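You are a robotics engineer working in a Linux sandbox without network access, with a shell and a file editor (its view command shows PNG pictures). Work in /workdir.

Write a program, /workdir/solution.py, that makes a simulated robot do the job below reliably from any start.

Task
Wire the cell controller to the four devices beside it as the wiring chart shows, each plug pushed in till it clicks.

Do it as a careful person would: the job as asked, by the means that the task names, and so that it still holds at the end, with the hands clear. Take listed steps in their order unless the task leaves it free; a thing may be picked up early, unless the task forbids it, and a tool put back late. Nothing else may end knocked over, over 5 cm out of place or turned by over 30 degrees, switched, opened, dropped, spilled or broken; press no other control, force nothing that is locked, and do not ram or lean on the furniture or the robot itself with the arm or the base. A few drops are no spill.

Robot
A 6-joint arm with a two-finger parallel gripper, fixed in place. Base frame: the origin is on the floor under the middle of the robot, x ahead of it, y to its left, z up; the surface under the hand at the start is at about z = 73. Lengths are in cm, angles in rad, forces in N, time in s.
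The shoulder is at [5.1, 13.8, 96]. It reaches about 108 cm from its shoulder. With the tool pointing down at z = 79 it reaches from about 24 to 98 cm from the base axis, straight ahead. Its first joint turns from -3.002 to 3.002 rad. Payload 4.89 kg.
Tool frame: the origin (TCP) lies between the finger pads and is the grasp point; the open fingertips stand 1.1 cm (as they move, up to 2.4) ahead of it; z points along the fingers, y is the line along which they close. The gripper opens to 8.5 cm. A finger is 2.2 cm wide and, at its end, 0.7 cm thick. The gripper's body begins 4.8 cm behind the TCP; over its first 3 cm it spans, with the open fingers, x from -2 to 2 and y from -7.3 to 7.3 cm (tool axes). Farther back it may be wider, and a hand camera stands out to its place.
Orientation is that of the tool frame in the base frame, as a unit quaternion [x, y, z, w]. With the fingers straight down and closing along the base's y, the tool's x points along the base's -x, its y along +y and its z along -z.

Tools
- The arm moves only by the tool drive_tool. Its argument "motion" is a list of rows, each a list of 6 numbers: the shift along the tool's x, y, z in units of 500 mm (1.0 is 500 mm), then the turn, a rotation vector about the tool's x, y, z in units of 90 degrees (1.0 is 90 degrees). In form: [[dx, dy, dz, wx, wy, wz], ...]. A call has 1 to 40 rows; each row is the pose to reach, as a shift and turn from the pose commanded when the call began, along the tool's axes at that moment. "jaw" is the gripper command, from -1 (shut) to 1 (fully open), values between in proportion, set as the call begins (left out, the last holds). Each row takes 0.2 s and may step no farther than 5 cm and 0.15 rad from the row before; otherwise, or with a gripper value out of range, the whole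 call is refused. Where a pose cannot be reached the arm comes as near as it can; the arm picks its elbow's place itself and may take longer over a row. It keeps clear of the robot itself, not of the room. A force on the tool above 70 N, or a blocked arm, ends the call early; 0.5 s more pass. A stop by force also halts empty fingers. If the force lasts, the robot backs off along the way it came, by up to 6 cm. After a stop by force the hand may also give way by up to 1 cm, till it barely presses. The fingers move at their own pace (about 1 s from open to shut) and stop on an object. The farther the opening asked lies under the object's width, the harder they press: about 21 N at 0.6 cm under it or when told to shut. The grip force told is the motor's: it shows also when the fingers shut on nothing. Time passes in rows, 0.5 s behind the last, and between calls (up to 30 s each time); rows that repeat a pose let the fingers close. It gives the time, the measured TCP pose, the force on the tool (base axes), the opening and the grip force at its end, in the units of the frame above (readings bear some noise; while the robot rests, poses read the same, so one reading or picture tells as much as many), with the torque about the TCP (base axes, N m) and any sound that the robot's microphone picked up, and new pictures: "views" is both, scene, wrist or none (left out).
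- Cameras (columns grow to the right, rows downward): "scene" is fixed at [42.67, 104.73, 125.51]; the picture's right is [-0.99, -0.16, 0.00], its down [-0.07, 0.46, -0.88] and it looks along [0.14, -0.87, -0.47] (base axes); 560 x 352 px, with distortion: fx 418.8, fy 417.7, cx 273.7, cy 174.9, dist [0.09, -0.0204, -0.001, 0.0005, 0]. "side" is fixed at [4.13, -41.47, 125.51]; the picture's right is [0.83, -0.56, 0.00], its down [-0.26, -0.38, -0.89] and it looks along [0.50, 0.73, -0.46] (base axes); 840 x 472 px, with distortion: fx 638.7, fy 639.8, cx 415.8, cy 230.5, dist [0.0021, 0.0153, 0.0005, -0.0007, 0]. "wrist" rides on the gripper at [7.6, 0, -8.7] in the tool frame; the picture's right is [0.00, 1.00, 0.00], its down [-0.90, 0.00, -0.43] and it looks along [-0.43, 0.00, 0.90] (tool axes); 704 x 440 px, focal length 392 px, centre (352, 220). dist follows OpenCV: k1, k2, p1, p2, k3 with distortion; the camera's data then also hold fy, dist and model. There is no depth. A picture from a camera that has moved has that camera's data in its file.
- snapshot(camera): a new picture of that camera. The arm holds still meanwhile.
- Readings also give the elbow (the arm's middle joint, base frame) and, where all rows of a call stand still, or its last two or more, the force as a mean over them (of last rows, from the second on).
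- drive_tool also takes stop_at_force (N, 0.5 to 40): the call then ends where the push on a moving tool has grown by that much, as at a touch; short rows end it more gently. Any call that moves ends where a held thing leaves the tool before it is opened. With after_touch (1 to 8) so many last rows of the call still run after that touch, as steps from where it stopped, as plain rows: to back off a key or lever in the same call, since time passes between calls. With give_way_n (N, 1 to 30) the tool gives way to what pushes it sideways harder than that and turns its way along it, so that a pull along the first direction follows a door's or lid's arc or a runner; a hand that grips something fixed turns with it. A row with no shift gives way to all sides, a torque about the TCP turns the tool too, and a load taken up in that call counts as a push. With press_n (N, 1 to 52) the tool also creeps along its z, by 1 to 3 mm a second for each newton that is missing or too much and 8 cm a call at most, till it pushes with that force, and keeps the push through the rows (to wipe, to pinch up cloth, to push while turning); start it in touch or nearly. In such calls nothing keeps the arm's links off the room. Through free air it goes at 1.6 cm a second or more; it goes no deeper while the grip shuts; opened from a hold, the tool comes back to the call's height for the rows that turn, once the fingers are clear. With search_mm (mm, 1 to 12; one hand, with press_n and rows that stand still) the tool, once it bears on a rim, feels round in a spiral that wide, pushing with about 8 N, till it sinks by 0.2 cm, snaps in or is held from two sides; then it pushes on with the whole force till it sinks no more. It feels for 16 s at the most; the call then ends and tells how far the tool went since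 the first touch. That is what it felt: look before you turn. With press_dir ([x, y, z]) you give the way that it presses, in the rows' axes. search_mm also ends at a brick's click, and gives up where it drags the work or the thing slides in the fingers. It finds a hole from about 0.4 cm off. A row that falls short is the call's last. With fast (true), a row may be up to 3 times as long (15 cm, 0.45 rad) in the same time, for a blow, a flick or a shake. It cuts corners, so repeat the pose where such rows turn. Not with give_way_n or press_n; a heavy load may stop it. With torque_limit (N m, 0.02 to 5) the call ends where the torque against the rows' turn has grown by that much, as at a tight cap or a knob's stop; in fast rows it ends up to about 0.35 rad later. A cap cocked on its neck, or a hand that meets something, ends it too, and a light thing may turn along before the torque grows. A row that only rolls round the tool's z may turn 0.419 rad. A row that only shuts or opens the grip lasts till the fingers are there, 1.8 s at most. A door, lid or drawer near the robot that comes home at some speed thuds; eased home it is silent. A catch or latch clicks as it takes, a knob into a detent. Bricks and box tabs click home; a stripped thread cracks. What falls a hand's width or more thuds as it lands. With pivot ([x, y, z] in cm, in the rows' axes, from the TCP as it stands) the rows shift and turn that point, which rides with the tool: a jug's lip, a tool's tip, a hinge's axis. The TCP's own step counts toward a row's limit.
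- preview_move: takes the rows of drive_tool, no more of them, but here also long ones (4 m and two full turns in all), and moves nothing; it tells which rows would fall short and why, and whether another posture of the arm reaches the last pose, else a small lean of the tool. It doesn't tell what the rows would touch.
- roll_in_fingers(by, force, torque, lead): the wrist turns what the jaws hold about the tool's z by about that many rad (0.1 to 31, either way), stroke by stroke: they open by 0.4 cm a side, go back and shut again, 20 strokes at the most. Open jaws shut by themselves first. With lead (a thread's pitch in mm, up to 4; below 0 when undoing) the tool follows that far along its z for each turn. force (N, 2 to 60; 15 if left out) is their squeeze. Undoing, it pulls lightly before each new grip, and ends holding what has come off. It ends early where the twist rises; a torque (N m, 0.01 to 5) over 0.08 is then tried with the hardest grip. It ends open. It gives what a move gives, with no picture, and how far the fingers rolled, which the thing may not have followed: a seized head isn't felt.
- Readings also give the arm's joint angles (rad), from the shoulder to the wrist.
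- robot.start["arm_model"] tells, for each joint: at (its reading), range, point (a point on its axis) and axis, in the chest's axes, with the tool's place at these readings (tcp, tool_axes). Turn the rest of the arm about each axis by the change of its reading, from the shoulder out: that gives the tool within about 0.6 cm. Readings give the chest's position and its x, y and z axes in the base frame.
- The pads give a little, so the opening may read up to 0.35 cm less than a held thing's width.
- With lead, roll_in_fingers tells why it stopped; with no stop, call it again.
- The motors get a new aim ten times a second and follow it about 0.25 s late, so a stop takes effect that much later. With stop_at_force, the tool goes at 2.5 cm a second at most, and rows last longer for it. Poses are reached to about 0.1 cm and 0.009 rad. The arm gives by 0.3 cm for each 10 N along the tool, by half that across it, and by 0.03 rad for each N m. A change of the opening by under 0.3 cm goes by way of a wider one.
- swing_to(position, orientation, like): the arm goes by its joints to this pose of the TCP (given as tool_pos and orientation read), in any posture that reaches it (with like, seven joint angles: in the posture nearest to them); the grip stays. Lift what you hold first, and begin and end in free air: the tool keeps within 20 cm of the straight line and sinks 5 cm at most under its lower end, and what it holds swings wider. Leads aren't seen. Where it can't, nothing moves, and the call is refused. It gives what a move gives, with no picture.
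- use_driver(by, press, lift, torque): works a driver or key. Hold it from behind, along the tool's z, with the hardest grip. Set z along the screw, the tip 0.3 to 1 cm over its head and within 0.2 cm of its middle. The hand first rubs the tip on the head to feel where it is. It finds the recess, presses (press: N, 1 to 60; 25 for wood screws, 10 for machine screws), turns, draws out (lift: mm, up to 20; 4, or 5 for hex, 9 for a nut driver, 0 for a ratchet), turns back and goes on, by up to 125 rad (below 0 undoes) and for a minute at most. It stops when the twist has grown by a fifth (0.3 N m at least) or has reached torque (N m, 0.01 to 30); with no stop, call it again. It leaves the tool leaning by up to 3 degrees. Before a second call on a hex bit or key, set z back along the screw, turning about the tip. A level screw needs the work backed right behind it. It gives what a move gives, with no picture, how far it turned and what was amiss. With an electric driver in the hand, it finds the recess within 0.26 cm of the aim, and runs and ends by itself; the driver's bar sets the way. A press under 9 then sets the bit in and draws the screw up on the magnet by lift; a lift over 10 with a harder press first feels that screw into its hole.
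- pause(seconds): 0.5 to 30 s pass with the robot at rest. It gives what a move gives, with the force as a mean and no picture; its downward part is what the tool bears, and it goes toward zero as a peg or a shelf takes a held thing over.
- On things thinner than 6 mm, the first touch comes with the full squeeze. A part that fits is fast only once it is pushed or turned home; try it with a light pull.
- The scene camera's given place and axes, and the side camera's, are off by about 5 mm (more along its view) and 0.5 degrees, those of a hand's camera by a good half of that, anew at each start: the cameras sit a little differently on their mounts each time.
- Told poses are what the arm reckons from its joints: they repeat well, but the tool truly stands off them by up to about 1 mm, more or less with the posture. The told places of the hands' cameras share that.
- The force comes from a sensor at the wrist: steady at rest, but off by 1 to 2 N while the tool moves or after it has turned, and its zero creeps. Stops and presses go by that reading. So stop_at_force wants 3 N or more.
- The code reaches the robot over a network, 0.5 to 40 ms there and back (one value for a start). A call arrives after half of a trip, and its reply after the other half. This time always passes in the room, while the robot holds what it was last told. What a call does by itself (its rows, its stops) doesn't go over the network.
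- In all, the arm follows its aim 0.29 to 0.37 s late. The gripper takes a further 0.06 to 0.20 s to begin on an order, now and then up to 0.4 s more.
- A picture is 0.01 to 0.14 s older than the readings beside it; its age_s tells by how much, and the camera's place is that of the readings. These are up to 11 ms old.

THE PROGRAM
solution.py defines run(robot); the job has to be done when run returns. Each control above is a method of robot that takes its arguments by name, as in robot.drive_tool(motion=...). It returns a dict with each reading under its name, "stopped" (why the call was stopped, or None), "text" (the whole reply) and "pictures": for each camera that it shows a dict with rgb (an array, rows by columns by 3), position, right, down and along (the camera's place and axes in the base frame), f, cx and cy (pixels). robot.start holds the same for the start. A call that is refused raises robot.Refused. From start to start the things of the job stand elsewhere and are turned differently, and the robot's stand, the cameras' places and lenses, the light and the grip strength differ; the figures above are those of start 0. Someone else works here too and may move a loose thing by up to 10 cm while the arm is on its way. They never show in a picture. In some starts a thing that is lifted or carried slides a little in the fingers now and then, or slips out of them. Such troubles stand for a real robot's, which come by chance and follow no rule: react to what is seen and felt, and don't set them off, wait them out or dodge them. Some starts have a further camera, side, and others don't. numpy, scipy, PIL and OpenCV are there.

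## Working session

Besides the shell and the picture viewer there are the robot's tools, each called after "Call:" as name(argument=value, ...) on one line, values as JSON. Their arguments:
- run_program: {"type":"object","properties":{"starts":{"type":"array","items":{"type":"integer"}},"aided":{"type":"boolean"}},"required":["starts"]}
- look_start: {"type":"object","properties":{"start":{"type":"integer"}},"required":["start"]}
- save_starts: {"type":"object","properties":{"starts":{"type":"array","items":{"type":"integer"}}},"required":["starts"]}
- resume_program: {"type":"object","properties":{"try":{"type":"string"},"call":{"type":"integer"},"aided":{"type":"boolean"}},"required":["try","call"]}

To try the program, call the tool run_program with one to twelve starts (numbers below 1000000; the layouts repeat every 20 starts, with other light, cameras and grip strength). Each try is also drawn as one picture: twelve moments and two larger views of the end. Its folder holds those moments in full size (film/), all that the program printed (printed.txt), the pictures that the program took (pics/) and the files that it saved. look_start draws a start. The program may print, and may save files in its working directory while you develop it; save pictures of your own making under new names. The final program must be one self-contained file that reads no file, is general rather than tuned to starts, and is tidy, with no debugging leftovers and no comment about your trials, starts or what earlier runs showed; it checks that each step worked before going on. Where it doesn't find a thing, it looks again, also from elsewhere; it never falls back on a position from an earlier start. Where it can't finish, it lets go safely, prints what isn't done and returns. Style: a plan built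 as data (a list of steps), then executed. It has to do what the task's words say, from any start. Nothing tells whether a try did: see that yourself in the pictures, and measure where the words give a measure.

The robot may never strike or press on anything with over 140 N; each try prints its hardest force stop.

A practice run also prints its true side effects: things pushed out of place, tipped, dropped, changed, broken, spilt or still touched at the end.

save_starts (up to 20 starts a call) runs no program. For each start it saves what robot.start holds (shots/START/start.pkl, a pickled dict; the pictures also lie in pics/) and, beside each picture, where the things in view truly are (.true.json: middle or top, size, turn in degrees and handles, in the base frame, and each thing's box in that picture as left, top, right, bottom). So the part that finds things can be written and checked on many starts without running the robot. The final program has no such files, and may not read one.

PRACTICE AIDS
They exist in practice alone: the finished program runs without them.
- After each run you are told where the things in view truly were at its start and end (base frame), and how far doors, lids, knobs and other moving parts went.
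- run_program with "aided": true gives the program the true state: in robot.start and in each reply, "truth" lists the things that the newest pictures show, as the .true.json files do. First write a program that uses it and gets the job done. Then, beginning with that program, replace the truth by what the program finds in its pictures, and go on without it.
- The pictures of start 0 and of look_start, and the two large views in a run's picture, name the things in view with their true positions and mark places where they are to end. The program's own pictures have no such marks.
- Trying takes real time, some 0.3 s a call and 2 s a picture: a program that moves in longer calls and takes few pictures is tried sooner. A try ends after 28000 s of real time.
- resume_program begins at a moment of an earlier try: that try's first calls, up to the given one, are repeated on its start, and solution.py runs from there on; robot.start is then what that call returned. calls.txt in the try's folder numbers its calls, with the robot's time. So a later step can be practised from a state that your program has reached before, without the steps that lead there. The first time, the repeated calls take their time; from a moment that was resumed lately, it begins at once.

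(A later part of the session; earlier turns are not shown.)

```bash
cd /workdir; ls; wc -l src/*.py; cat src/50_job.py
```

```text
build.sh
colstat.py
dev.py
devv.py
e_rel.py
e_roll.py
ends.py
exp_aided.py
exp_base.py
exp_cap.py
exp_dev.py
exp_lay.py
exp_log.py
exp_survey.py
exp_w.py
film.py
final_v7.py
grips.py
lays.py
lg.py
lint.py
main.py
mkres.py
mont.py
pics
pp.py
runs
shots
show.py
solution.py
src
src_v2
src_v3
src_v4
src_v5
src_v6
src_v7
src_v8
start0
stops.py
t_168.py
t_arch.py
t_blk.py
t_blk2.py
t_blk3.py
t_bur.py
t_cab.py
t_chroma.py
t_edge.py
t_exp.py
t_fr.py
t_grip.py
t_hind.py
t_hind2.py
t_lab.py
t_map.py
t_on.py
t_on2.py
t_pitch.py
t_plan.py
t_plug.py
t_px.py
t_s135.py
t_s2.py
t_s3.py
t_slip.py
t_surv.py
t_teal.py
t_v4.py
t_v4b.py
tile.py
v
wid.py
   90 src/00_head.py
   72 src/10_view.py
  118 src/15_arm.py
   32 src/20_coarse.py
  178 src/25_row.py
  126 src/30_sight.py
  187 src/35_plugs.py
  133 src/40_clutter.py
  217 src/45_grips.py
  142 src/48_plan.py
  547 src/50_job.py
   11 src/90_run.py
 1853 total
# ---------------------------------------------------------------- the job

CARRY_HEIGHT = 6.0      # of a held plug, over the seated ones
MOST_STEPS = 24         # for one lead


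class Job:
    def __init__(self, robot):
        self.robot, self.arm = robot, Arm(robot)
        self.row = None
        self.seated = set()         # sockets with their plug in
        self.loose = {}             # socket -> the loose plug that is to go there
        self.overview = []          # the views that those plugs were found in
        self.table = None           # the TableMap of the last look
        self.clasps = set(itertools.permutations(LEADS, 2))     # leads that have touched at every look
        self.burden = {}            # lead -> how surely each other one is in its way
        self.held = None            # the plug in the fingers, in the tool frame
        self.spot = None            # where that plug can be laid down
        self.pinned = False         # whether a cable lies across that plug's own
        self.checked = False        # whether the seated plugs were seen since the last move
        self.searched = None        # the lead that was searched for since the last look
        self.freed = None           # the lead that was last laid down anew
        self.steps, self.setbacks, self.lifts = Counter(), Counter(), Counter()     # for each lead
        self.past_grips = []

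    # ---- finding the housings

    def survey(self):
        """Finds the sockets, and with them the wrist camera's true place."""
        tried = []
        for _, valve, yaw in self.row_guesses():
            if sum(np.linalg.norm(valve - other) < 4 for other in tried) < 2:
                tried.append(valve)
                if self.measure_row(valve, yaw):
                    return
        raise Trouble("the controller and the devices were not found")

    def row_guesses(self):
        arm = self.arm
        views = [View(picture) for picture in self.robot.start["pictures"].values()]
        yield from sorted((guess for view in views for guess in guess_rows(view)), key=lambda g: -g[0])[:2]
        for bearing in deg([0, -30, 30, 60, -60]):
            pose = arm.viewpoint(65 * heading(bearing) + TABLE_Z * UP, bearing, deg(15), 58)
            yield from guess_rows(arm.look(*self.overhead(pose), opening=WIDE_OPEN))[:1]

    def measure_row(self, valve, yaw):
        arm, views, spots = self.arm, [], []
        for along, distance in ((8, 38), (44, 36), (25, 36), (52, 27), (-6, 27), (22, 25)):
            middle = valve + along * heading(yaw + np.pi / 2) + SOCKET_HEIGHT * UP
            views.append(arm.look(*self.overhead(arm.viewpoint(middle, yaw, deg(20), distance)), opening=WIDE_OPEN))
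            spots += spot_sockets(views[-1], middle, yaw)
            valve, yaw = straighten(spots, valve, yaw)
            row = match_row(spots, valve, yaw)
            if row is not None:
                break
        else:
            return False
        left, right = row.offsets["code reader"] - 5, row.offsets["door monitor"] + 5
        for y, swing, tilt, distance in ((left, 25, 28, 22), (14, -20, 10, 22), (0, 0, 32, 20),
                                         (-14, 25, 10, 22), (right, -25, 28, 22)):
            target = row.world([0, y, SOCKET_HEIGHT])
            views.append(arm.look(arm.viewpoint(target, row.yaw + deg(swing), deg(tilt), distance)))
        row, mount, sightings = adjust_row(row, views)
        for housing, swing in itertools.product([h for h in HOUSINGS if sightings[h] < 2], deg([-15, 15])):
            target = row.world([0, row.offsets[housing], SOCKET_HEIGHT])
            views.append(arm.look(arm.viewpoint(target, row.yaw + swing, deg(24), 23)))
        row, mount, sightings = adjust_row(row, views)
        if min(sightings.values()) == 0 or sum(sightings.values()) < 20:
            return False
        self.row, arm.mount = row, mount
        return True

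    def overhead(self, pose):
        """A way to a pose that rises first and sinks last."""
        top = max(pose[0][2], self.arm.aim[2])
        return [(np.r_[self.arm.aim[:2], top], self.arm.aim_axes), (np.r_[pose[0][:2], top], pose[1]), pose]

    # ---- finding the plugs

    def seat(self, socket, gap=0.0):
        """The plug as it sits in a socket, or stands off from that by a gap."""
        return Plug(LEAD_OF[socket], self.row.socket(*socket) - (BODY[0] + gap) * heading(self.row.yaw), self.row.axes)

    def open_ends(self, lead):
        """The lead's empty sockets, from right to left."""
        return sorted(set(ENDS[lead]) - self.seated, key=lambda s: self.row.local(self.row.socket(*s))[1])

    def see(self, *poses, **options):
        view = self.arm.look(*poses, **options)
        view.labels = label_pixels(view, self.row)
        return view

    def see_from_above(self, x, y, tilt, distance):
        """A view of a place in the row frame, taken from over the table in front of the housings."""
        arm, row = self.arm, self.row
        target = row.world([np.clip(x, -30, -5), np.clip(y, -50, 42), 0])
        rise = row.origin[2] + 12.5 - arm.aim[2]
        first = [(arm.aim + rise * UP, arm.aim_axes)] if rise > 0 else []
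        return self.see(*first, arm.viewpoint(target, row.yaw, deg(tilt), distance, deg(10)), opening=WIDE_OPEN)

    def sweep(self, x, ys, tilt, distance):
        ys = sorted(ys, reverse=bool(self.row.local(self.arm.aim)[1] > np.mean(ys)))
        return [self.see_from_above(x, y, tilt, distance) for y in ys]

    def loose_only(self, views, lead):
        return without(views, lead, solids_of(self.seat(s) for s in ENDS[lead] if s in self.seated))

    def scan(self):
        """Maps the table and finds the loose plugs."""
        self.overview = self.sweep(-19, (-33, -11, 11, 33), 0, 38)
        self.table, self.searched = TableMap(self.overview, self.row), None
        for lead in LEADS:
            self.map_plugs(lead, self.overview)
        self.clasps &= self.table.touching()
        self.burden = burdens(self.table, self.row, self.loose, self.clasps)

    def map_plugs(self, lead, views):
        """Gives the lead's left plug its left socket, so that the cable doesn't cross itself."""
        ends = self.open_ends(lead)
        plugs = sketch_plugs(self.loose_only(views, lead), self.row, lead)[:len(ends)] if ends else []
        self.loose = {socket: plug for socket, plug in self.loose.items() if plug.lead != lead}
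        self.loose.update(zip(ends, sorted(plugs, key=lambda plug: self.row.local(plug.centre)[1])))

    def close_views(self, x, y):
        return [self.see_from_above(x, y + aside, tilt, distance)
                for aside, tilt, distance in ((8, -8, 25), (0, 14, 27), (-8, -8, 25))]

    def inspect(self, socket):
        """The socket's loose plug and the plugs around it, measured in three close views."""
        rough, row = self.loose[socket], self.row
        views = self.close_views(*row.local(rough.world([-3.5, 0, 0]))[:2])

        def distance(plug):
            return np.linalg.norm(plug.centre - rough.centre)

        leads = {plug.lead for plug in self.loose.values() if distance(plug) < 7}
        plugs = [plug for lead in leads
                 for plug in find_plugs(self.loose_only(views, lead), row, lead, len(self.open_ends(lead)))]
        own = min((plug for plug in plugs if plug.lead == rough.lead), key=distance, default=None)
        if own is None or distance(own) > 3:
            raise Trouble(f"the {rough.lead} plug is not where it was")
        return own, [plug for plug in plugs if plug is not own], views

    # ---- planning

    def buried(self, lead):
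        """Whether a wired lead is in the lead's way."""
        return any(self.burden[lead][other] > 0.4 for other in LEADS if not self.open_ends(other))

    def easily_freed(self, lead):
        """Whether the lead can be lifted without a loose one that is clasped with it or lies on top."""
        laden = any((lead, other) in self.clasps or self.burden[lead][other] - self.burden[other][lead] >= 0.5
                    for other in LEADS if self.open_ends(other))
        return len(self.open_ends(lead)) == 2 and lead != self.freed and not laden

    def steps_for(self, lead):
        """A lead that lies under wired ones, or that can't be wired as it lies, is first laid down anew."""
        ends = self.open_ends(lead)
        missing = not set(ends) <= set(self.loose)
        if missing and self.searched != lead:
            return [Step("search", lead)]
        stuck = missing or self.setbacks[lead] >= (2 if len(ends) == 2 else 4)
        if stuck or self.easily_freed(lead) and self.buried(lead):
            return ([Step("unplug", lead, socket) for socket in ENDS[lead] if socket in self.seated]
                    + [Step("free", lead)] + [Step("connect", lead, socket) for socket in ENDS[lead]])
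        return [Step("connect", lead, socket) for socket in order_ends(self.row, self.loose, lead)]

    def make_plan(self):
        """The steps that are left, going by the last look. A lead that is begun is finished first,
        one that keeps failing goes last."""
        def rank(lead):
            return self.steps[lead] // 12, len(self.open_ends(lead)), lead not in (self.freed, self.searched)

        leads = [lead for lead in LEADS if self.open_ends(lead) and self.steps[lead] < MOST_STEPS]
        order = sorted(order_leads(self.table, self.row, leads, self.burden), key=rank)
        plan = [step for lead in order for step in self.steps_for(lead)]
        if not self.checked:
            plan.insert(0 if "pop" in self.arm.heard else len(plan), Step("check"))
        return plan

    # ---- taking hold

    def least_tilt(self, socket):
        """The tilt with which the arm reaches the socket."""
        for tilt in np.arange(TILT, deg(39), deg(2)):
            axes = hand(self.row.yaw, tilt)
            position = self.seat(socket).centre - fingertip(0) * axes[:, 2]
            if all(self.arm.reaches(position + rise * UP, axes) for rise in (0, 4)):
                break
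        return tilt

    def fits(self, grip):
        if grip.use in ("pull", "lift") and self.row.local(grip.tip)[0] < TABLE_EDGE + EDGE_MARGIN:
            return False
        return (all(self.arm.reaches(*grip.pose(back=back)) for back in (0, 5, 10))
                and hand_fits(self.row, [self.seat(s) for s in self.seated], *grip.pose(), grip.opening))

    def choose_grip(self, socket, plug, neighbours, views):
        row, neighbours = self.row, neighbours + [self.seat(s) for s in self.seated]
        cable, clear = trace_cable(plug, views, row)
        cables = find_cables(views + self.overview, row, plug.centre, [plug] + neighbours)
        own = cables.pop(plug.lead)
        apart = np.linalg.norm((own[:, None] - cable) * [1, 1, 0.4], axis=-1).min(1) > 0.6
        finder = GripFinder(row, plug, np.concatenate([own[apart], *cables.values()]), neighbours, self.fits)
        grip = finder.best(self.least_tilt(socket), cable, clear, self.past_grips)
        if grip is None or grip.cost > (5 if self.easily_freed(plug.lead) else 22):
            self.setbacks[plug.lead] += 1
            raise Trouble(f"the {plug.lead} plug lies where the fingers can't get at it")
        near = plug.centre + grip.draw
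        if grip.use == "wire":      # it would be laid down on coming back from the socket, and pushing it back kinks it
            near = near + (-8 - row.local(near)[0]) * heading(row.yaw)
        self.spot = free_spot(finder, near, stub(row, OTHER_END[socket]))
        self.pinned = finder.pinned()
        return grip

    def approach(self, grip):
        return self.see(grip.pose(grip.landing, 10), grip.pose(grip.landing, 5), opening=max(grip.opening, 2.7))

    def take(self, socket):
        """Shuts the fingers on the socket's loose plug, or on its cable if they can't get at the plug,
        and draws it free. Gives the grip."""
        self.checked = False
        plug, neighbours, views = self.inspect(socket)
        lead = plug.lead

        def own(pictures):
            return without(self.loose_only(pictures, lead), lead, solids_of(n for n in neighbours if n.lead == lead))

        plug = settle_plug(plug, own(views), self.row)
        grip = self.choose_grip(socket, plug, neighbours, views)
        view = self.approach(grip)
        if grip.use == "pull":
            there = cable_is_there(lead, grip, view)
        else:
            there = not plug_has_left(plug, view)
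            closer = settle_plug(plug, own(views + [view]), self.row)
            grip = replace(grip, tip=grip.tip + (closer.centre - plug.centre),
                           yaw=grip.yaw + wrap(closer.yaw - plug.yaw))
            plug = closer
        if not there:
            raise Trouble(f"the {lead} plug has moved")
        self.shut_on(lead, grip)
        if grip.use != "pull":
            self.note_held(plug, grip)
        if grip.draw.any():
            self.arm.shift(grip.draw + 0.2 * UP, step=0.7, stop_at_force=5)
        return grip

    def reach(self, pose, force, lead):
        self.arm.move(pose, step=1, stop_at_force=force, rest=1)
        if np.linalg.norm(self.arm.position - pose[0]) > 0.45 or "passed its limit" in self.arm.reply["text"]:
            raise Trouble(f"the fingers met something at the {lead} lead")

    def shut_on(self, lead, grip):
        """On a plug the fingers shut gently at first, lest they crush a cable beside it."""
        arm = self.arm
        self.past_grips.append(grip)
        arm.move(grip.pose(grip.landing, 3.5), step=2, opening=grip.first_opening, rest=3 * (grip.first_opening == 0))
        self.reach(grip.pose(grip.landing), 6, lead)
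        if grip.landing[:2].any():
            self.reach(grip.pose(grip.landing * UP), 7, lead)
        if grip.landing[2] > 0:
            arm.move(opening=grip.opening, rest=3)
            self.reach(grip.pose(), 6, lead)
        low, high = {"wire": (1.3, 1.72), "shift": (0.2, 1.72)}.get(grip.use, (0.08, 0.55))
        if grip.opening > high > 1:
            arm.move(opening=high, rest=3)
        if arm.opening < high + 0.15 or high < 1:
            arm.move(opening=0, rest=2)
        if not low < arm.opening < high:
            raise Trouble(f"the fingers shut to {arm.opening:.2f} cm at the {lead} lead")

    def note_held(self, plug, grip):
        """The pads have set the plug square between them."""
        arm = self.arm
        forward = unit(arm.axes.T @ plug.axes[:, 0] * [1, 0, 1])
        across = np.array([0, np.sign(np.cos(plug.yaw - grip.yaw)), 0])
        self.held = Plug(plug.lead, arm.axes.T @ (plug.centre - arm.position) * [1, 0, 1],
                         np.stack([forward, across, np.cross(forward, across)], 1))

    def in_hand(self):
        """The held plug in the base frame."""
        arm, held = self.arm, self.held
        return Plug(held.lead, arm.position + arm.axes @ held.centre, arm.axes @ held.axes)

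    def holding(self, centre, axes):
        """The tool's pose that puts the held plug there."""
        tool = axes @ self.held.axes.T
        return centre - tool @ self.held.centre, tool

    def carry(self, x, y, axes):
        """Lifts the held plug and brings it over a place in the row frame. From under a cable it goes forward
        first. If the lead is caught, the plug goes back the way it came, to be laid down there."""
        arm, row, plug = self.arm, self.row, self.in_hand()
        width, here = arm.opening, row.local(plug.centre)
        way = [(here, plug.axes)]
        if self.pinned:
            ahead = row.local(plug.world([np.clip(-6 - here[0], 0, 4), 0, 0]))
            way = [(ahead, plug.axes), ([min(x, -6), ahead[1]], axes)]
        elif here[0] > -6:
            way.append(([-6, here[1]], plug.axes))
        trail = [(arm.aim, arm.aim_axes)]
        for place, turned in way + [([x, y], axes)]:
            pose = self.holding(row.world([*place[:2], CARRY_HEIGHT]), turned)
            if not arm.move(pose, step=2, stop_at_force=6) or np.linalg.norm(arm.force[:2]) > 8:
                arm.move(*trail[::-1], step=1, stop_at_force=10)
                self.spot = None
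                raise Trouble(f"the {plug.lead} lead is caught")
            trail.append(pose)
        if arm.opening < min(width - 0.25, 1.2):
            self.held = None
            raise Trouble(f"the {plug.lead} plug slipped out")

    def lay_down(self):
        """Lays the held plug on its spot, pointing toward the faces as far as the wrist allows."""
        arm, row, plug = self.arm, self.row, self.in_hand()
        yaw, hand_yaw = wrap(plug.yaw - row.yaw), wrap(np.arctan2(-arm.axes[0, 1], arm.axes[1, 1]) - row.yaw)
        swing = np.clip(np.clip(yaw, -deg(40), deg(40)) - yaw, -deg(80) - hand_yaw, deg(80) - hand_yaw)
        self.pinned = False
        if self.spot is not None:
            self.carry(*row.local(self.spot)[:2], turn("z", swing) @ plug.axes)
        arm.shift((BODY[2] + 0.05 - row.local(self.in_hand().centre)[2]) * UP, step=1, stop_at_force=4)

    def let_go(self):
        """Lays down what is held, opens the fingers and lifts them clear, giving way to a cable that clings."""
        arm = self.arm
        if self.held is not None and arm.opening > 0.15:
            try:
                self.lay_down()
            except Trouble as trouble:
                print(trouble)
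        self.held = None
        if arm.asked < max(arm.opening - 0.12, 0.1):
            arm.move(opening=arm.opening + 0.9, rest=2)
        for _ in range(6):
            start, rise = arm.aim, 10 - self.row.local(arm.aim)[2]
            if rise < 0.5 or arm.shift(rise / arm.aim_axes[2, 2] * arm.aim_axes[:, 2], step=1.5, stop_at_force=4):
                return
            away = unit(arm.force * [1, 1, 0])
            arm.shift(0.7 * unit(start - arm.aim) + 1.5 * away, step=1, stop_at_force=5)

    # ---- plugging in

    def gap(self):
        """How far the held plug's body stands off the faces."""
        return -self.row.local(self.in_hand().centre)[0] - BODY[0]

    def before(self, socket, gap, rise=0.0):
        """The tool's pose that holds the plug in line with the socket, its tip that far from the face."""
        return self.holding(self.seat(socket, TIP[KIND[self.held.lead]] + gap).centre + rise * UP, self.row.axes)

    def enter(self, socket, feel):
        """Sets the held plug's tip into the socket, straight or feeling for the hole. Tells whether it went in."""
        arm = self.arm
        arm.move(self.before(socket, 0.5), step=0.5, rest=2)
        if feel:
            arm.move(self.before(socket, 0.15), step=0.4, rest=1)
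            forward = arm.aim_axes.T @ heading(self.row.yaw)
            arm.move(rest=3, press_n=13, press_dir=forward.tolist(), search_mm=6)
            arm.aim, arm.aim_axes = arm.position, arm.axes
        else:
            arm.move(self.before(socket, -0.55), step=0.3, rest=2)
        return self.gap() < TIP[KIND[self.held.lead]] - 0.22 or "snap" in arm.heard

    def push_home(self):
        """Pushes the held plug on till it clicks, then takes the load off. Tells whether it clicked."""
        arm, forward = self.arm, heading(self.row.yaw)
        for _ in range(7):
            if "snap" in arm.heard or -arm.force @ forward > 26:
                break
            arm.shift(max(0.25, (arm.position - arm.aim) @ forward + self.gap() + 0.35) * forward, step=0.3, rest=1)
        if "snap" in arm.heard:
            arm.shift(0.15 * forward, rest=1)
        arm.move((arm.position, arm.axes), step=0.4)
        return "snap" in arm.heard

    def back_out(self):
        self.arm.shift(-max(4 - self.gap(), 0) * heading(self.row.yaw), step=0.7)

    def take_seated(self, socket, plug):
        self.checked = False
        tilt = self.least_tilt(socket)
        grip = Grip("wire", plug.world([-0.3, 0, FINGER_HALF_WIDTH * np.sin(tilt) - 0.5]), self.row.yaw, tilt, 2.5)
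        self.arm.move(grip.pose(back=10), opening=grip.opening)
        self.shut_on(plug.lead, grip)
        self.note_held(plug, grip)
        self.spot = None

    # ---- laying a lead down anew

    def grip_middle(self, lead, plugs):
        """A grip on the lead's cable, as near to its middle as the fingers can get."""
        row = self.row

        def within_reach(places):
            grips = [Grip("lift", row.origin, row.yaw, tilt, 0) for tilt in deg([0, -25, 25])]
            return np.array([x > TABLE_EDGE + EDGE_MARGIN
                             and any(self.arm.reaches(*grip.pose(row.axes @ [x, y, 0])) for grip in grips)
                             for x, y in places], bool)

        cells = self.table.cells(lead)[::7]
        cells = cells[within_reach(cells)]
        if len(cells) < 5:
            raise Trouble(f"the {lead} lead was not found within reach")
        x, y = cells[np.argsort(off_middle(cells, plugs))[4]]
        views = self.close_views(x + 1, y)
        solids = list(self.loose.values()) + [self.seat(s) for s in self.seated]
        cables = find_cables(views, row, row.world([x + 4, y, 0]), solids)
        own = cables.pop(lead)
        own = own[within_reach(row.local(own)[:, :2])]
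        clutter = Clutter(row, np.concatenate(list(cables.values())), solids, self.fits)
        grips = clutter.cheapest(clutter.on_lead(own, 0.7 * off_middle(row.local(own)[:, :2], plugs)), self.past_grips)
        if not grips or grips[0].cost > 22:
            raise Trouble(f"the {lead} lead lies where the fingers can't get at it")
        return grips[0]

    def aloft(self, place, height, yaw):
        return self.arm.aloft(self.row.world([*place, height]), self.row.yaw + yaw)

    def way_to_bed(self, lead, grip, plugs):
        """How far the lead will hang from the grip, and the poses that carry it to a free place and draw it out
        there, with the inside of its bend toward the faces."""
        row = self.row
        place, yaw = row.local(grip.tip)[:2], wrap(grip.yaw - row.yaw)
        near = [cell for cell in self.table.cells(lead) - place if np.linalg.norm(cell) < 8]
        side = 1 if np.sum(near, 0) @ heading(yaw + np.pi / 2)[:2] > 0 else -1
        legs = legs_of(place, yaw + side * np.pi / 2, plugs)
        hang = legs.max()
        descent = (hang - 0.5, hang + 10), (hang - 0.5, hang + 1), (0.64 * hang, 0.62 * hang), (1.5, 2), (0, 0.5)
        for bend, angle in beds(self.table, row, lead, legs, self.seated)[:2000]:
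            ahead, turned = heading(angle)[:2], angle - side * np.pi / 2
            if all(self.arm.reaches(row.world([*bend, 3]), hand(row.yaw + t, 0)) for t in np.linspace(yaw, turned, 12)):
                way = [self.aloft((place + bend + hang * ahead) / 2, hang + 10, (yaw + turned) / 2)]
                way += [self.aloft(bend + out * ahead, height, turned) for out, height in descent]
                if all(self.arm.reaches(*pose) for pose in way):
                    return hang, way
        raise Trouble(f"there is no room for the {lead} lead")

    def lift_clear(self, grip, hang):
        """Lifts the held lead till it is past every wired one. Where a plug hooks on one, it pulls gently
        from other sides. Tells whether the lead came free."""
        arm, row = self.arm, self.row
        (x, y, _), yaw = row.local(grip.tip), wrap(grip.yaw - row.yaw)
        arm.move(grip.pose(grip.landing * [1, 1, 0] + UP), step=2, stop_at_force=5)
        for k, place in enumerate([(x, y), (4, y), (-8, min(y + 20, 40)), (-8, max(y - 20, -50)), (x, y)]):
            top = SOCKET_HEIGHT + np.sqrt((min(hang, 30) + 22) ** 2 - place[0] ** 2 - (place[1] - y) ** 2)
            if k and not arm.move(self.aloft(place, 30, yaw), step=2, stop_at_force=5):
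                continue
            if arm.move(self.aloft(place, max(top, hang + 10), yaw), step=2, stop_at_force=4):
                return True
        return False

    # ---- the steps

    def search(self, step):
        """Looks for a lead's missing plugs from nearer by and from other sides."""
        self.searched = step.lead
        seen = self.table.cells(step.lead)[:, 1]
        ys = np.arange(seen.min() - 4, seen.max() + 12, 12) if len(seen) else np.arange(-50, 47, 16)
        tilt = (14, -6, 22)[self.steps[step.lead] % 3]
        self.map_plugs(step.lead, [view for x in (-9, -21) for view in self.sweep(x, ys, tilt, 28)])

    def free(self, step):
        """Lifts a loose lead from under the others, by its middle, and lays it down on top of them.
        After three misses its plugs are tried as they lie."""
        arm, lead = self.arm, step.lead
        self.checked = False
        self.lifts[lead] += 1
        if self.lifts[lead] % 3 == 0:
            self.freed, self.setbacks[lead] = lead, 0
        plugs = np.reshape([self.row.local(p.centre)[:2] for p in self.loose.values() if p.lead == lead], (-1, 2))
        grip = self.grip_middle(lead, plugs)
        hang, way = self.way_to_bed(lead, grip, plugs)
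        if not cable_is_there(lead, grip, self.approach(grip)):
            raise Trouble(f"the {lead} lead has moved")
        self.shut_on(lead, grip)
        clear = self.lift_clear(grip, hang)
        if arm.move(*way[:2], step=2, stop_at_force=5, rest=4) and arm.move(*way[2:-1], step=1, stop_at_force=6):
            arm.move(way[-1], step=1, stop_at_force=4)
        else:
            arm.move(self.aloft((-12, self.row.local(grip.tip)[1]), 20, wrap(grip.yaw - self.row.yaw)), step=2,
                     stop_at_force=8)
            arm.move(grip.pose(0.5 * UP), step=1.5, stop_at_force=8)
        if not clear:
            raise Trouble(f"the {lead} lead is caught")
        if arm.opening < 0.08:
            raise Trouble(f"the {lead} lead slipped out")
        self.freed, self.setbacks[lead], self.lifts[lead] = lead, 0, 0

    def unplug(self, step):
        """Takes the one seated plug of a lead out again, so that the lead can be laid down anew."""
        self.take_seated(step.socket, self.seat(step.socket))
        self.back_out()
        self.seated.remove(step.socket)
        self.arm.heard = ""

    def connect(self, step):
        arm, row, lead, socket = self.arm, self.row, step.lead, step.socket
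        self.setbacks[lead] += 1
        if self.take(socket).use != "wire":
            return
        if KIND[lead] == "data" and arm.opening < 1.5:
            self.setbacks[lead] += 2
            raise Trouble(f"the {lead} plug lies on its side")
        self.carry(-6.5 if self.pinned else -8, row.local(row.socket(*socket))[1], row.axes)
        arm.move(self.before(socket, 1.3, CARRY_HEIGHT - SOCKET_HEIGHT), self.before(socket, 1.3), step=2)
        arm.heard = arm.heard.replace("snap", "")
        if not any(self.enter(socket, feel) and self.push_home() for feel in (False, True)):
            self.back_out()
            raise Trouble(f"the {lead} plug did not click into {' '.join(socket)}")
        self.seated.add(socket)
        self.held, self.setbacks[lead] = None, 0

    def check(self, _):
        """Looks at every seated plug, and pushes home one that stands off."""
        self.checked, self.arm.heard = True, ""
        views = self.sweep(-5, (-28, -9, 9, 28), -8, 26)
        for socket in sorted(self.seated):
            plug = max((fit_plug(self.seat(socket, gap), views, (0.3, 0, 0, 0, 0.02, 0.03)) for gap in (0, 0.7)),
                       key=lambda p: p.match)
            gap = -self.row.local(plug.centre)[0] - BODY[0]
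            if plug.match < 0.6:
                print(f"the {plug.lead} plug has come out of {' '.join(socket)}")
                self.seated.remove(socket)
            elif gap > 0.25 and self.steps[plug.lead] < MOST_STEPS:
                self.reseat(socket, plug)

    def reseat(self, socket, plug):
        self.steps[plug.lead] += 6
        self.take_seated(socket, plug)
        self.arm.heard = ""
        self.push_home()
        self.held = None
        self.let_go()

    def execute(self, step):
        """Does a step, frees the hand whatever came of it, and looks at what is left."""
        self.steps[step.lead] += 1
        try:
            getattr(self, step.action)(step)
        except (Trouble, self.robot.Refused, ValueError) as trouble:
            print(trouble)
        self.let_go()
        if step.action != "search" and len(self.seated) < len(LEAD_OF):
            self.scan()
```

```bash
cd /workdir; cat src/00_head.py src/15_arm.py
```

```text
"""Wire the cell controller to the four devices beside it, as the wiring chart shows.

Lengths are in cm, angles in rad, forces in N. The row frame has its origin on the table under the
middle of the controller's face, x into the faces, y to the left and z up. A plug's frame has its
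origin in the middle of the body and x toward the tip.
"""
import copy
import functools
import itertools
from collections import Counter
from dataclasses import dataclass, field, replace

import cv2
import numpy as np
from scipy.ndimage import distance_transform_edt, map_coordinates, maximum_filter
from scipy.optimize import least_squares
from scipy.spatial.transform import Rotation

# The wiring chart: lead, controller port, device, socket of that device.
CHART = [
    ("blue", "1", "code reader", "DATA"),
    ("green", "2", "shaker driver", "DATA"),
    ("red", "3", "shaker driver", "POWER"),
    ("orange", "4", "valve block", "POWER"),
    ("black", "5", "valve block", "VENT"),
    ("purple", "6", "valve block", "CLAMP"),
    ("yellow", "7", "door monitor", "SIGNAL"),
]

# The housings from left to right: width, depth, height, socket pitch, sockets from left to right.
HOUSINGS = {
    "code reader": (6.8, 7.0, 7.0, 0.0, {"DATA": "data"}),
    "shaker driver": (10.8, 7.0, 6.5, 4.4, {"POWER": "power", "DATA": "data"}),
    "controller": (25.6, 7.0, 8.0, 3.4, {"1": "data", "2": "data", "3": "power", "4": "power",
                                         "5": "signal", "6": "signal", "7": "signal"}),
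    "valve block": (12.8, 7.0, 6.5, 3.8, {"POWER": "power", "CLAMP": "signal", "VENT": "signal"}),
    "door monitor": (6.8, 7.0, 7.0, 0.0, {"SIGNAL": "signal"}),
}
TABLE_Z = 73.0          # first guess; the sockets give the real height
SOCKET_HEIGHT = 2.8
BEZEL_RADIUS = 0.9
HOLE = {"data": (0.63, 0.43), "power": (0.31, 0.31), "signal": (0.21, 0.21)}   # half sizes

BODY = np.array([1.4, 0.8, 0.7])        # half sizes of a plug's body
RELIEF = 0.9                            # length of the strain relief behind it
LEAD_LENGTH = 42.5                      # between the middles of a lead's plugs
TIP = {"data": 1.3, "power": 0.9, "signal": 1.4}
KIND = {lead: HOUSINGS["controller"][4][port] for lead, port, _, _ in CHART}
LEADS = [lead for lead, *_ in CHART]
ENDS = {lead: (("controller", port), (device, name)) for lead, port, device, name in CHART}
LEAD_OF = {socket: lead for lead in LEADS for socket in ENDS[lead]}
OTHER_END = {a: b for pair in ENDS.values() for a, b in (pair, pair[::-1])}

UP = np.array([0.0, 0.0, 1.0])
deg = np.radians


class Trouble(Exception):
    """A step did not work."""


def turn(axis, angle):
    return Rotation.from_euler(axis, angle).as_matrix()


def rotation(vector):
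    return Rotation.from_rotvec(vector).as_matrix()


def rotvec(matrix):
    return Rotation.from_matrix(matrix).as_rotvec()


def unit(v):
    return v / (np.linalg.norm(v, axis=-1, keepdims=True) + 1e-12)


def wrap(angle):
    return (angle + np.pi) % (2 * np.pi) - np.pi


def heading(yaw):
    return np.array([np.cos(yaw), np.sin(yaw), 0.0])


def hand(yaw, tilt):
    """Tool axes with the fingers down and leaning toward the heading yaw; the camera trails."""
    return turn("z", yaw) @ turn("y", -tilt) @ np.diag([-1.0, 1.0, -1.0])


# ---------------------------------------------------------------- arm

CAMERA_IN_TOOL = np.array([7.6, 0.0, -8.7])
CAMERA_LEAN = np.arctan2(0.431, 0.902)
WIDE_OPEN = 8.5
FOLDED = 17.0   # the least distance from the shoulder to the end of the forearm
DRIFT = 6.0     # of the force sensor, for each rad that the hand turns


class Arm:
    """Absolute moves on top of drive_tool, whose rows count from the commanded pose."""

    def __init__(self, robot):
        self.robot = robot
        self.reply = robot.start
        self.mount = np.zeros(6)
        self.heard = ""
        self.asked = WIDE_OPEN      # the opening that the fingers were last told
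        self.aim, self.aim_axes = self.position, self.axes
        model = robot.start["arm_model"]
        point, axis = np.array(model["point"]), np.array(model["axis"])
        tcp, along = np.array(model["tcp"]), np.array(model["tool_axes"])[2]
        wrist = point[6] + along * ((point[5] - point[6]) @ along)
        self.shoulder = np.array(robot.start["chest position"]) + point[0]
        self.hand_length = np.linalg.norm(tcp - wrist)
        self.wrist_length = np.linalg.norm(wrist - point[5])
        self.side_step = (point[5] - point[0]) @ axis[1]
        self.arm_length = sum(np.linalg.norm(np.cross(point[b] - point[a], axis[1])) for a, b in ((1, 3), (3, 4)))

    @property
    def position(self):
        return np.array(self.reply["tool_pos"], float)

    @property
    def axes(self):
        return Rotation.from_quat(self.reply["orientation"]).as_matrix()

    @property
    def force(self):
        return np.array(self.reply.get("mean force", self.reply["contact_force"]), float)

    @property
    def opening(self):
        return self.reply["grip_width"]

    def reaches(self, position, axes):
        """Whether the pose leaves the elbow neither stretched nor folded, and the hand free to roll."""
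        wrist = position - self.hand_length * axes[:, 2] - self.shoulder
        out = np.hypot(*wrist[:2])
        if out < self.side_step + 8:
            return False
        across = heading(np.arctan2(wrist[1], wrist[0]) - np.arcsin(self.side_step / out) + np.pi / 2)
        forearm_end = wrist - self.side_step * across - self.wrist_length * unit(np.cross(axes[:, 2], across))
        return FOLDED < np.linalg.norm(forearm_end) < self.arm_length - 1.3 and axes[:, 1] @ across > np.cos(deg(160))

    def move(self, *poses, step=4.0, rest=0, opening=None, **options):
        """Straight lines through poses (position, axes), `rest` rows of standing still at the end."""
        path, (p0, r0) = [], (self.aim, self.aim_axes)
        for p1, r1 in poses:
            swing = rotvec(r0.T @ r1)
            count = int(max(np.linalg.norm(p1 - p0) / step, np.linalg.norm(swing) / min(0.13, 0.06 * step))) + 1
            path += [(p0 + (p1 - p0) * k / count, r0 @ rotation(swing * k / count)) for k in range(1, count + 1)]
            p0, r0 = p1, r1
            if "stop_at_force" in options:
                options["stop_at_force"] = float(min(options["stop_at_force"] + DRIFT * np.linalg.norm(swing), 30))
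        path += [(p0, r0)] * (rest if path else max(rest, 1))
        if opening is not None:
            self.asked = opening
            options["jaw"] = float(np.clip(2 * opening / WIDE_OPEN - 1, -1, 1))
        views = options.pop("views", "none")
        while path:
            part, path = path[:40], path[40:]
            rows = [[*(self.aim_axes.T @ (p - self.aim) / 50), *(rotvec(self.aim_axes.T @ r) / (np.pi / 2))]
                    for p, r in part]
            self.reply = self.robot.drive_tool(motion=[[float(v) for v in row] for row in rows],
                                               views="none" if path else views, **options)
            self.aim, self.aim_axes = part[-1]
            self.heard += f" {self.reply.get('heard') or ''}"
            if self.reply["stopped"] or "out of reach" in self.reply["text"]:
                self.aim, self.aim_axes = self.position, self.axes
                return False
        if rest >= 2 and np.linalg.norm(self.force) < 3.5:
            self.aim, self.aim_axes = self.position, self.axes
        return True

    def shift(self, by, **options):
        return self.move((self.aim + by, self.aim_axes), **options)

    def look(self, *poses, **options):
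        """Goes through the poses, comes to rest and gives the wrist camera's view."""
        self.move(*poses, rest=2, views="wrist", **options)
        if "wrist" not in self.reply.get("pictures", {}):
            self.reply = {**self.reply, "pictures": self.robot.snapshot(camera="wrist")["pictures"]}
        return View(self.reply["pictures"]["wrist"], self.mount, (self.position, self.axes, self.opening))

    def aloft(self, tip, yaw):
        """The pose with the shut fingertips at a place. Where the arm would not reach, the hand leans outward,
        and then stops short of the place."""
        out = unit((tip - self.shoulder) * [1, 1, 0])
        for short, lean in itertools.product(range(0, 30, 3), deg(np.arange(0, 51, 5))):
            axes = rotation(lean * np.cross(out, UP)) @ hand(yaw, 0)
            pose = tip - short * out - fingertip(0) * axes[:, 2], axes
            if self.reaches(*pose):
                return pose
        return tip + fingertip(0) * UP, hand(yaw, 0)

    def viewpoint(self, target, yaw, tilt, distance, lean=0.0):
        """The pose whose camera sees the target from that distance, `lean` above the picture's middle.
        The hand is tilted more or less where the arm would not reach."""
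        def pose(tilt):
            axes, angle = hand(yaw, tilt), tilt + CAMERA_LEAN - lean
            sight = np.sin(angle) * heading(yaw) - np.cos(angle) * UP
            return target - distance * sight - axes @ CAMERA_IN_TOOL, axes

        poses = (pose(other) for other in sorted(deg(np.arange(-20, 43, 2)), key=lambda other: abs(other - tilt)))
        return next((p for p in itertools.chain([pose(tilt)], poses) if self.reaches(*p)), pose(tilt))
```

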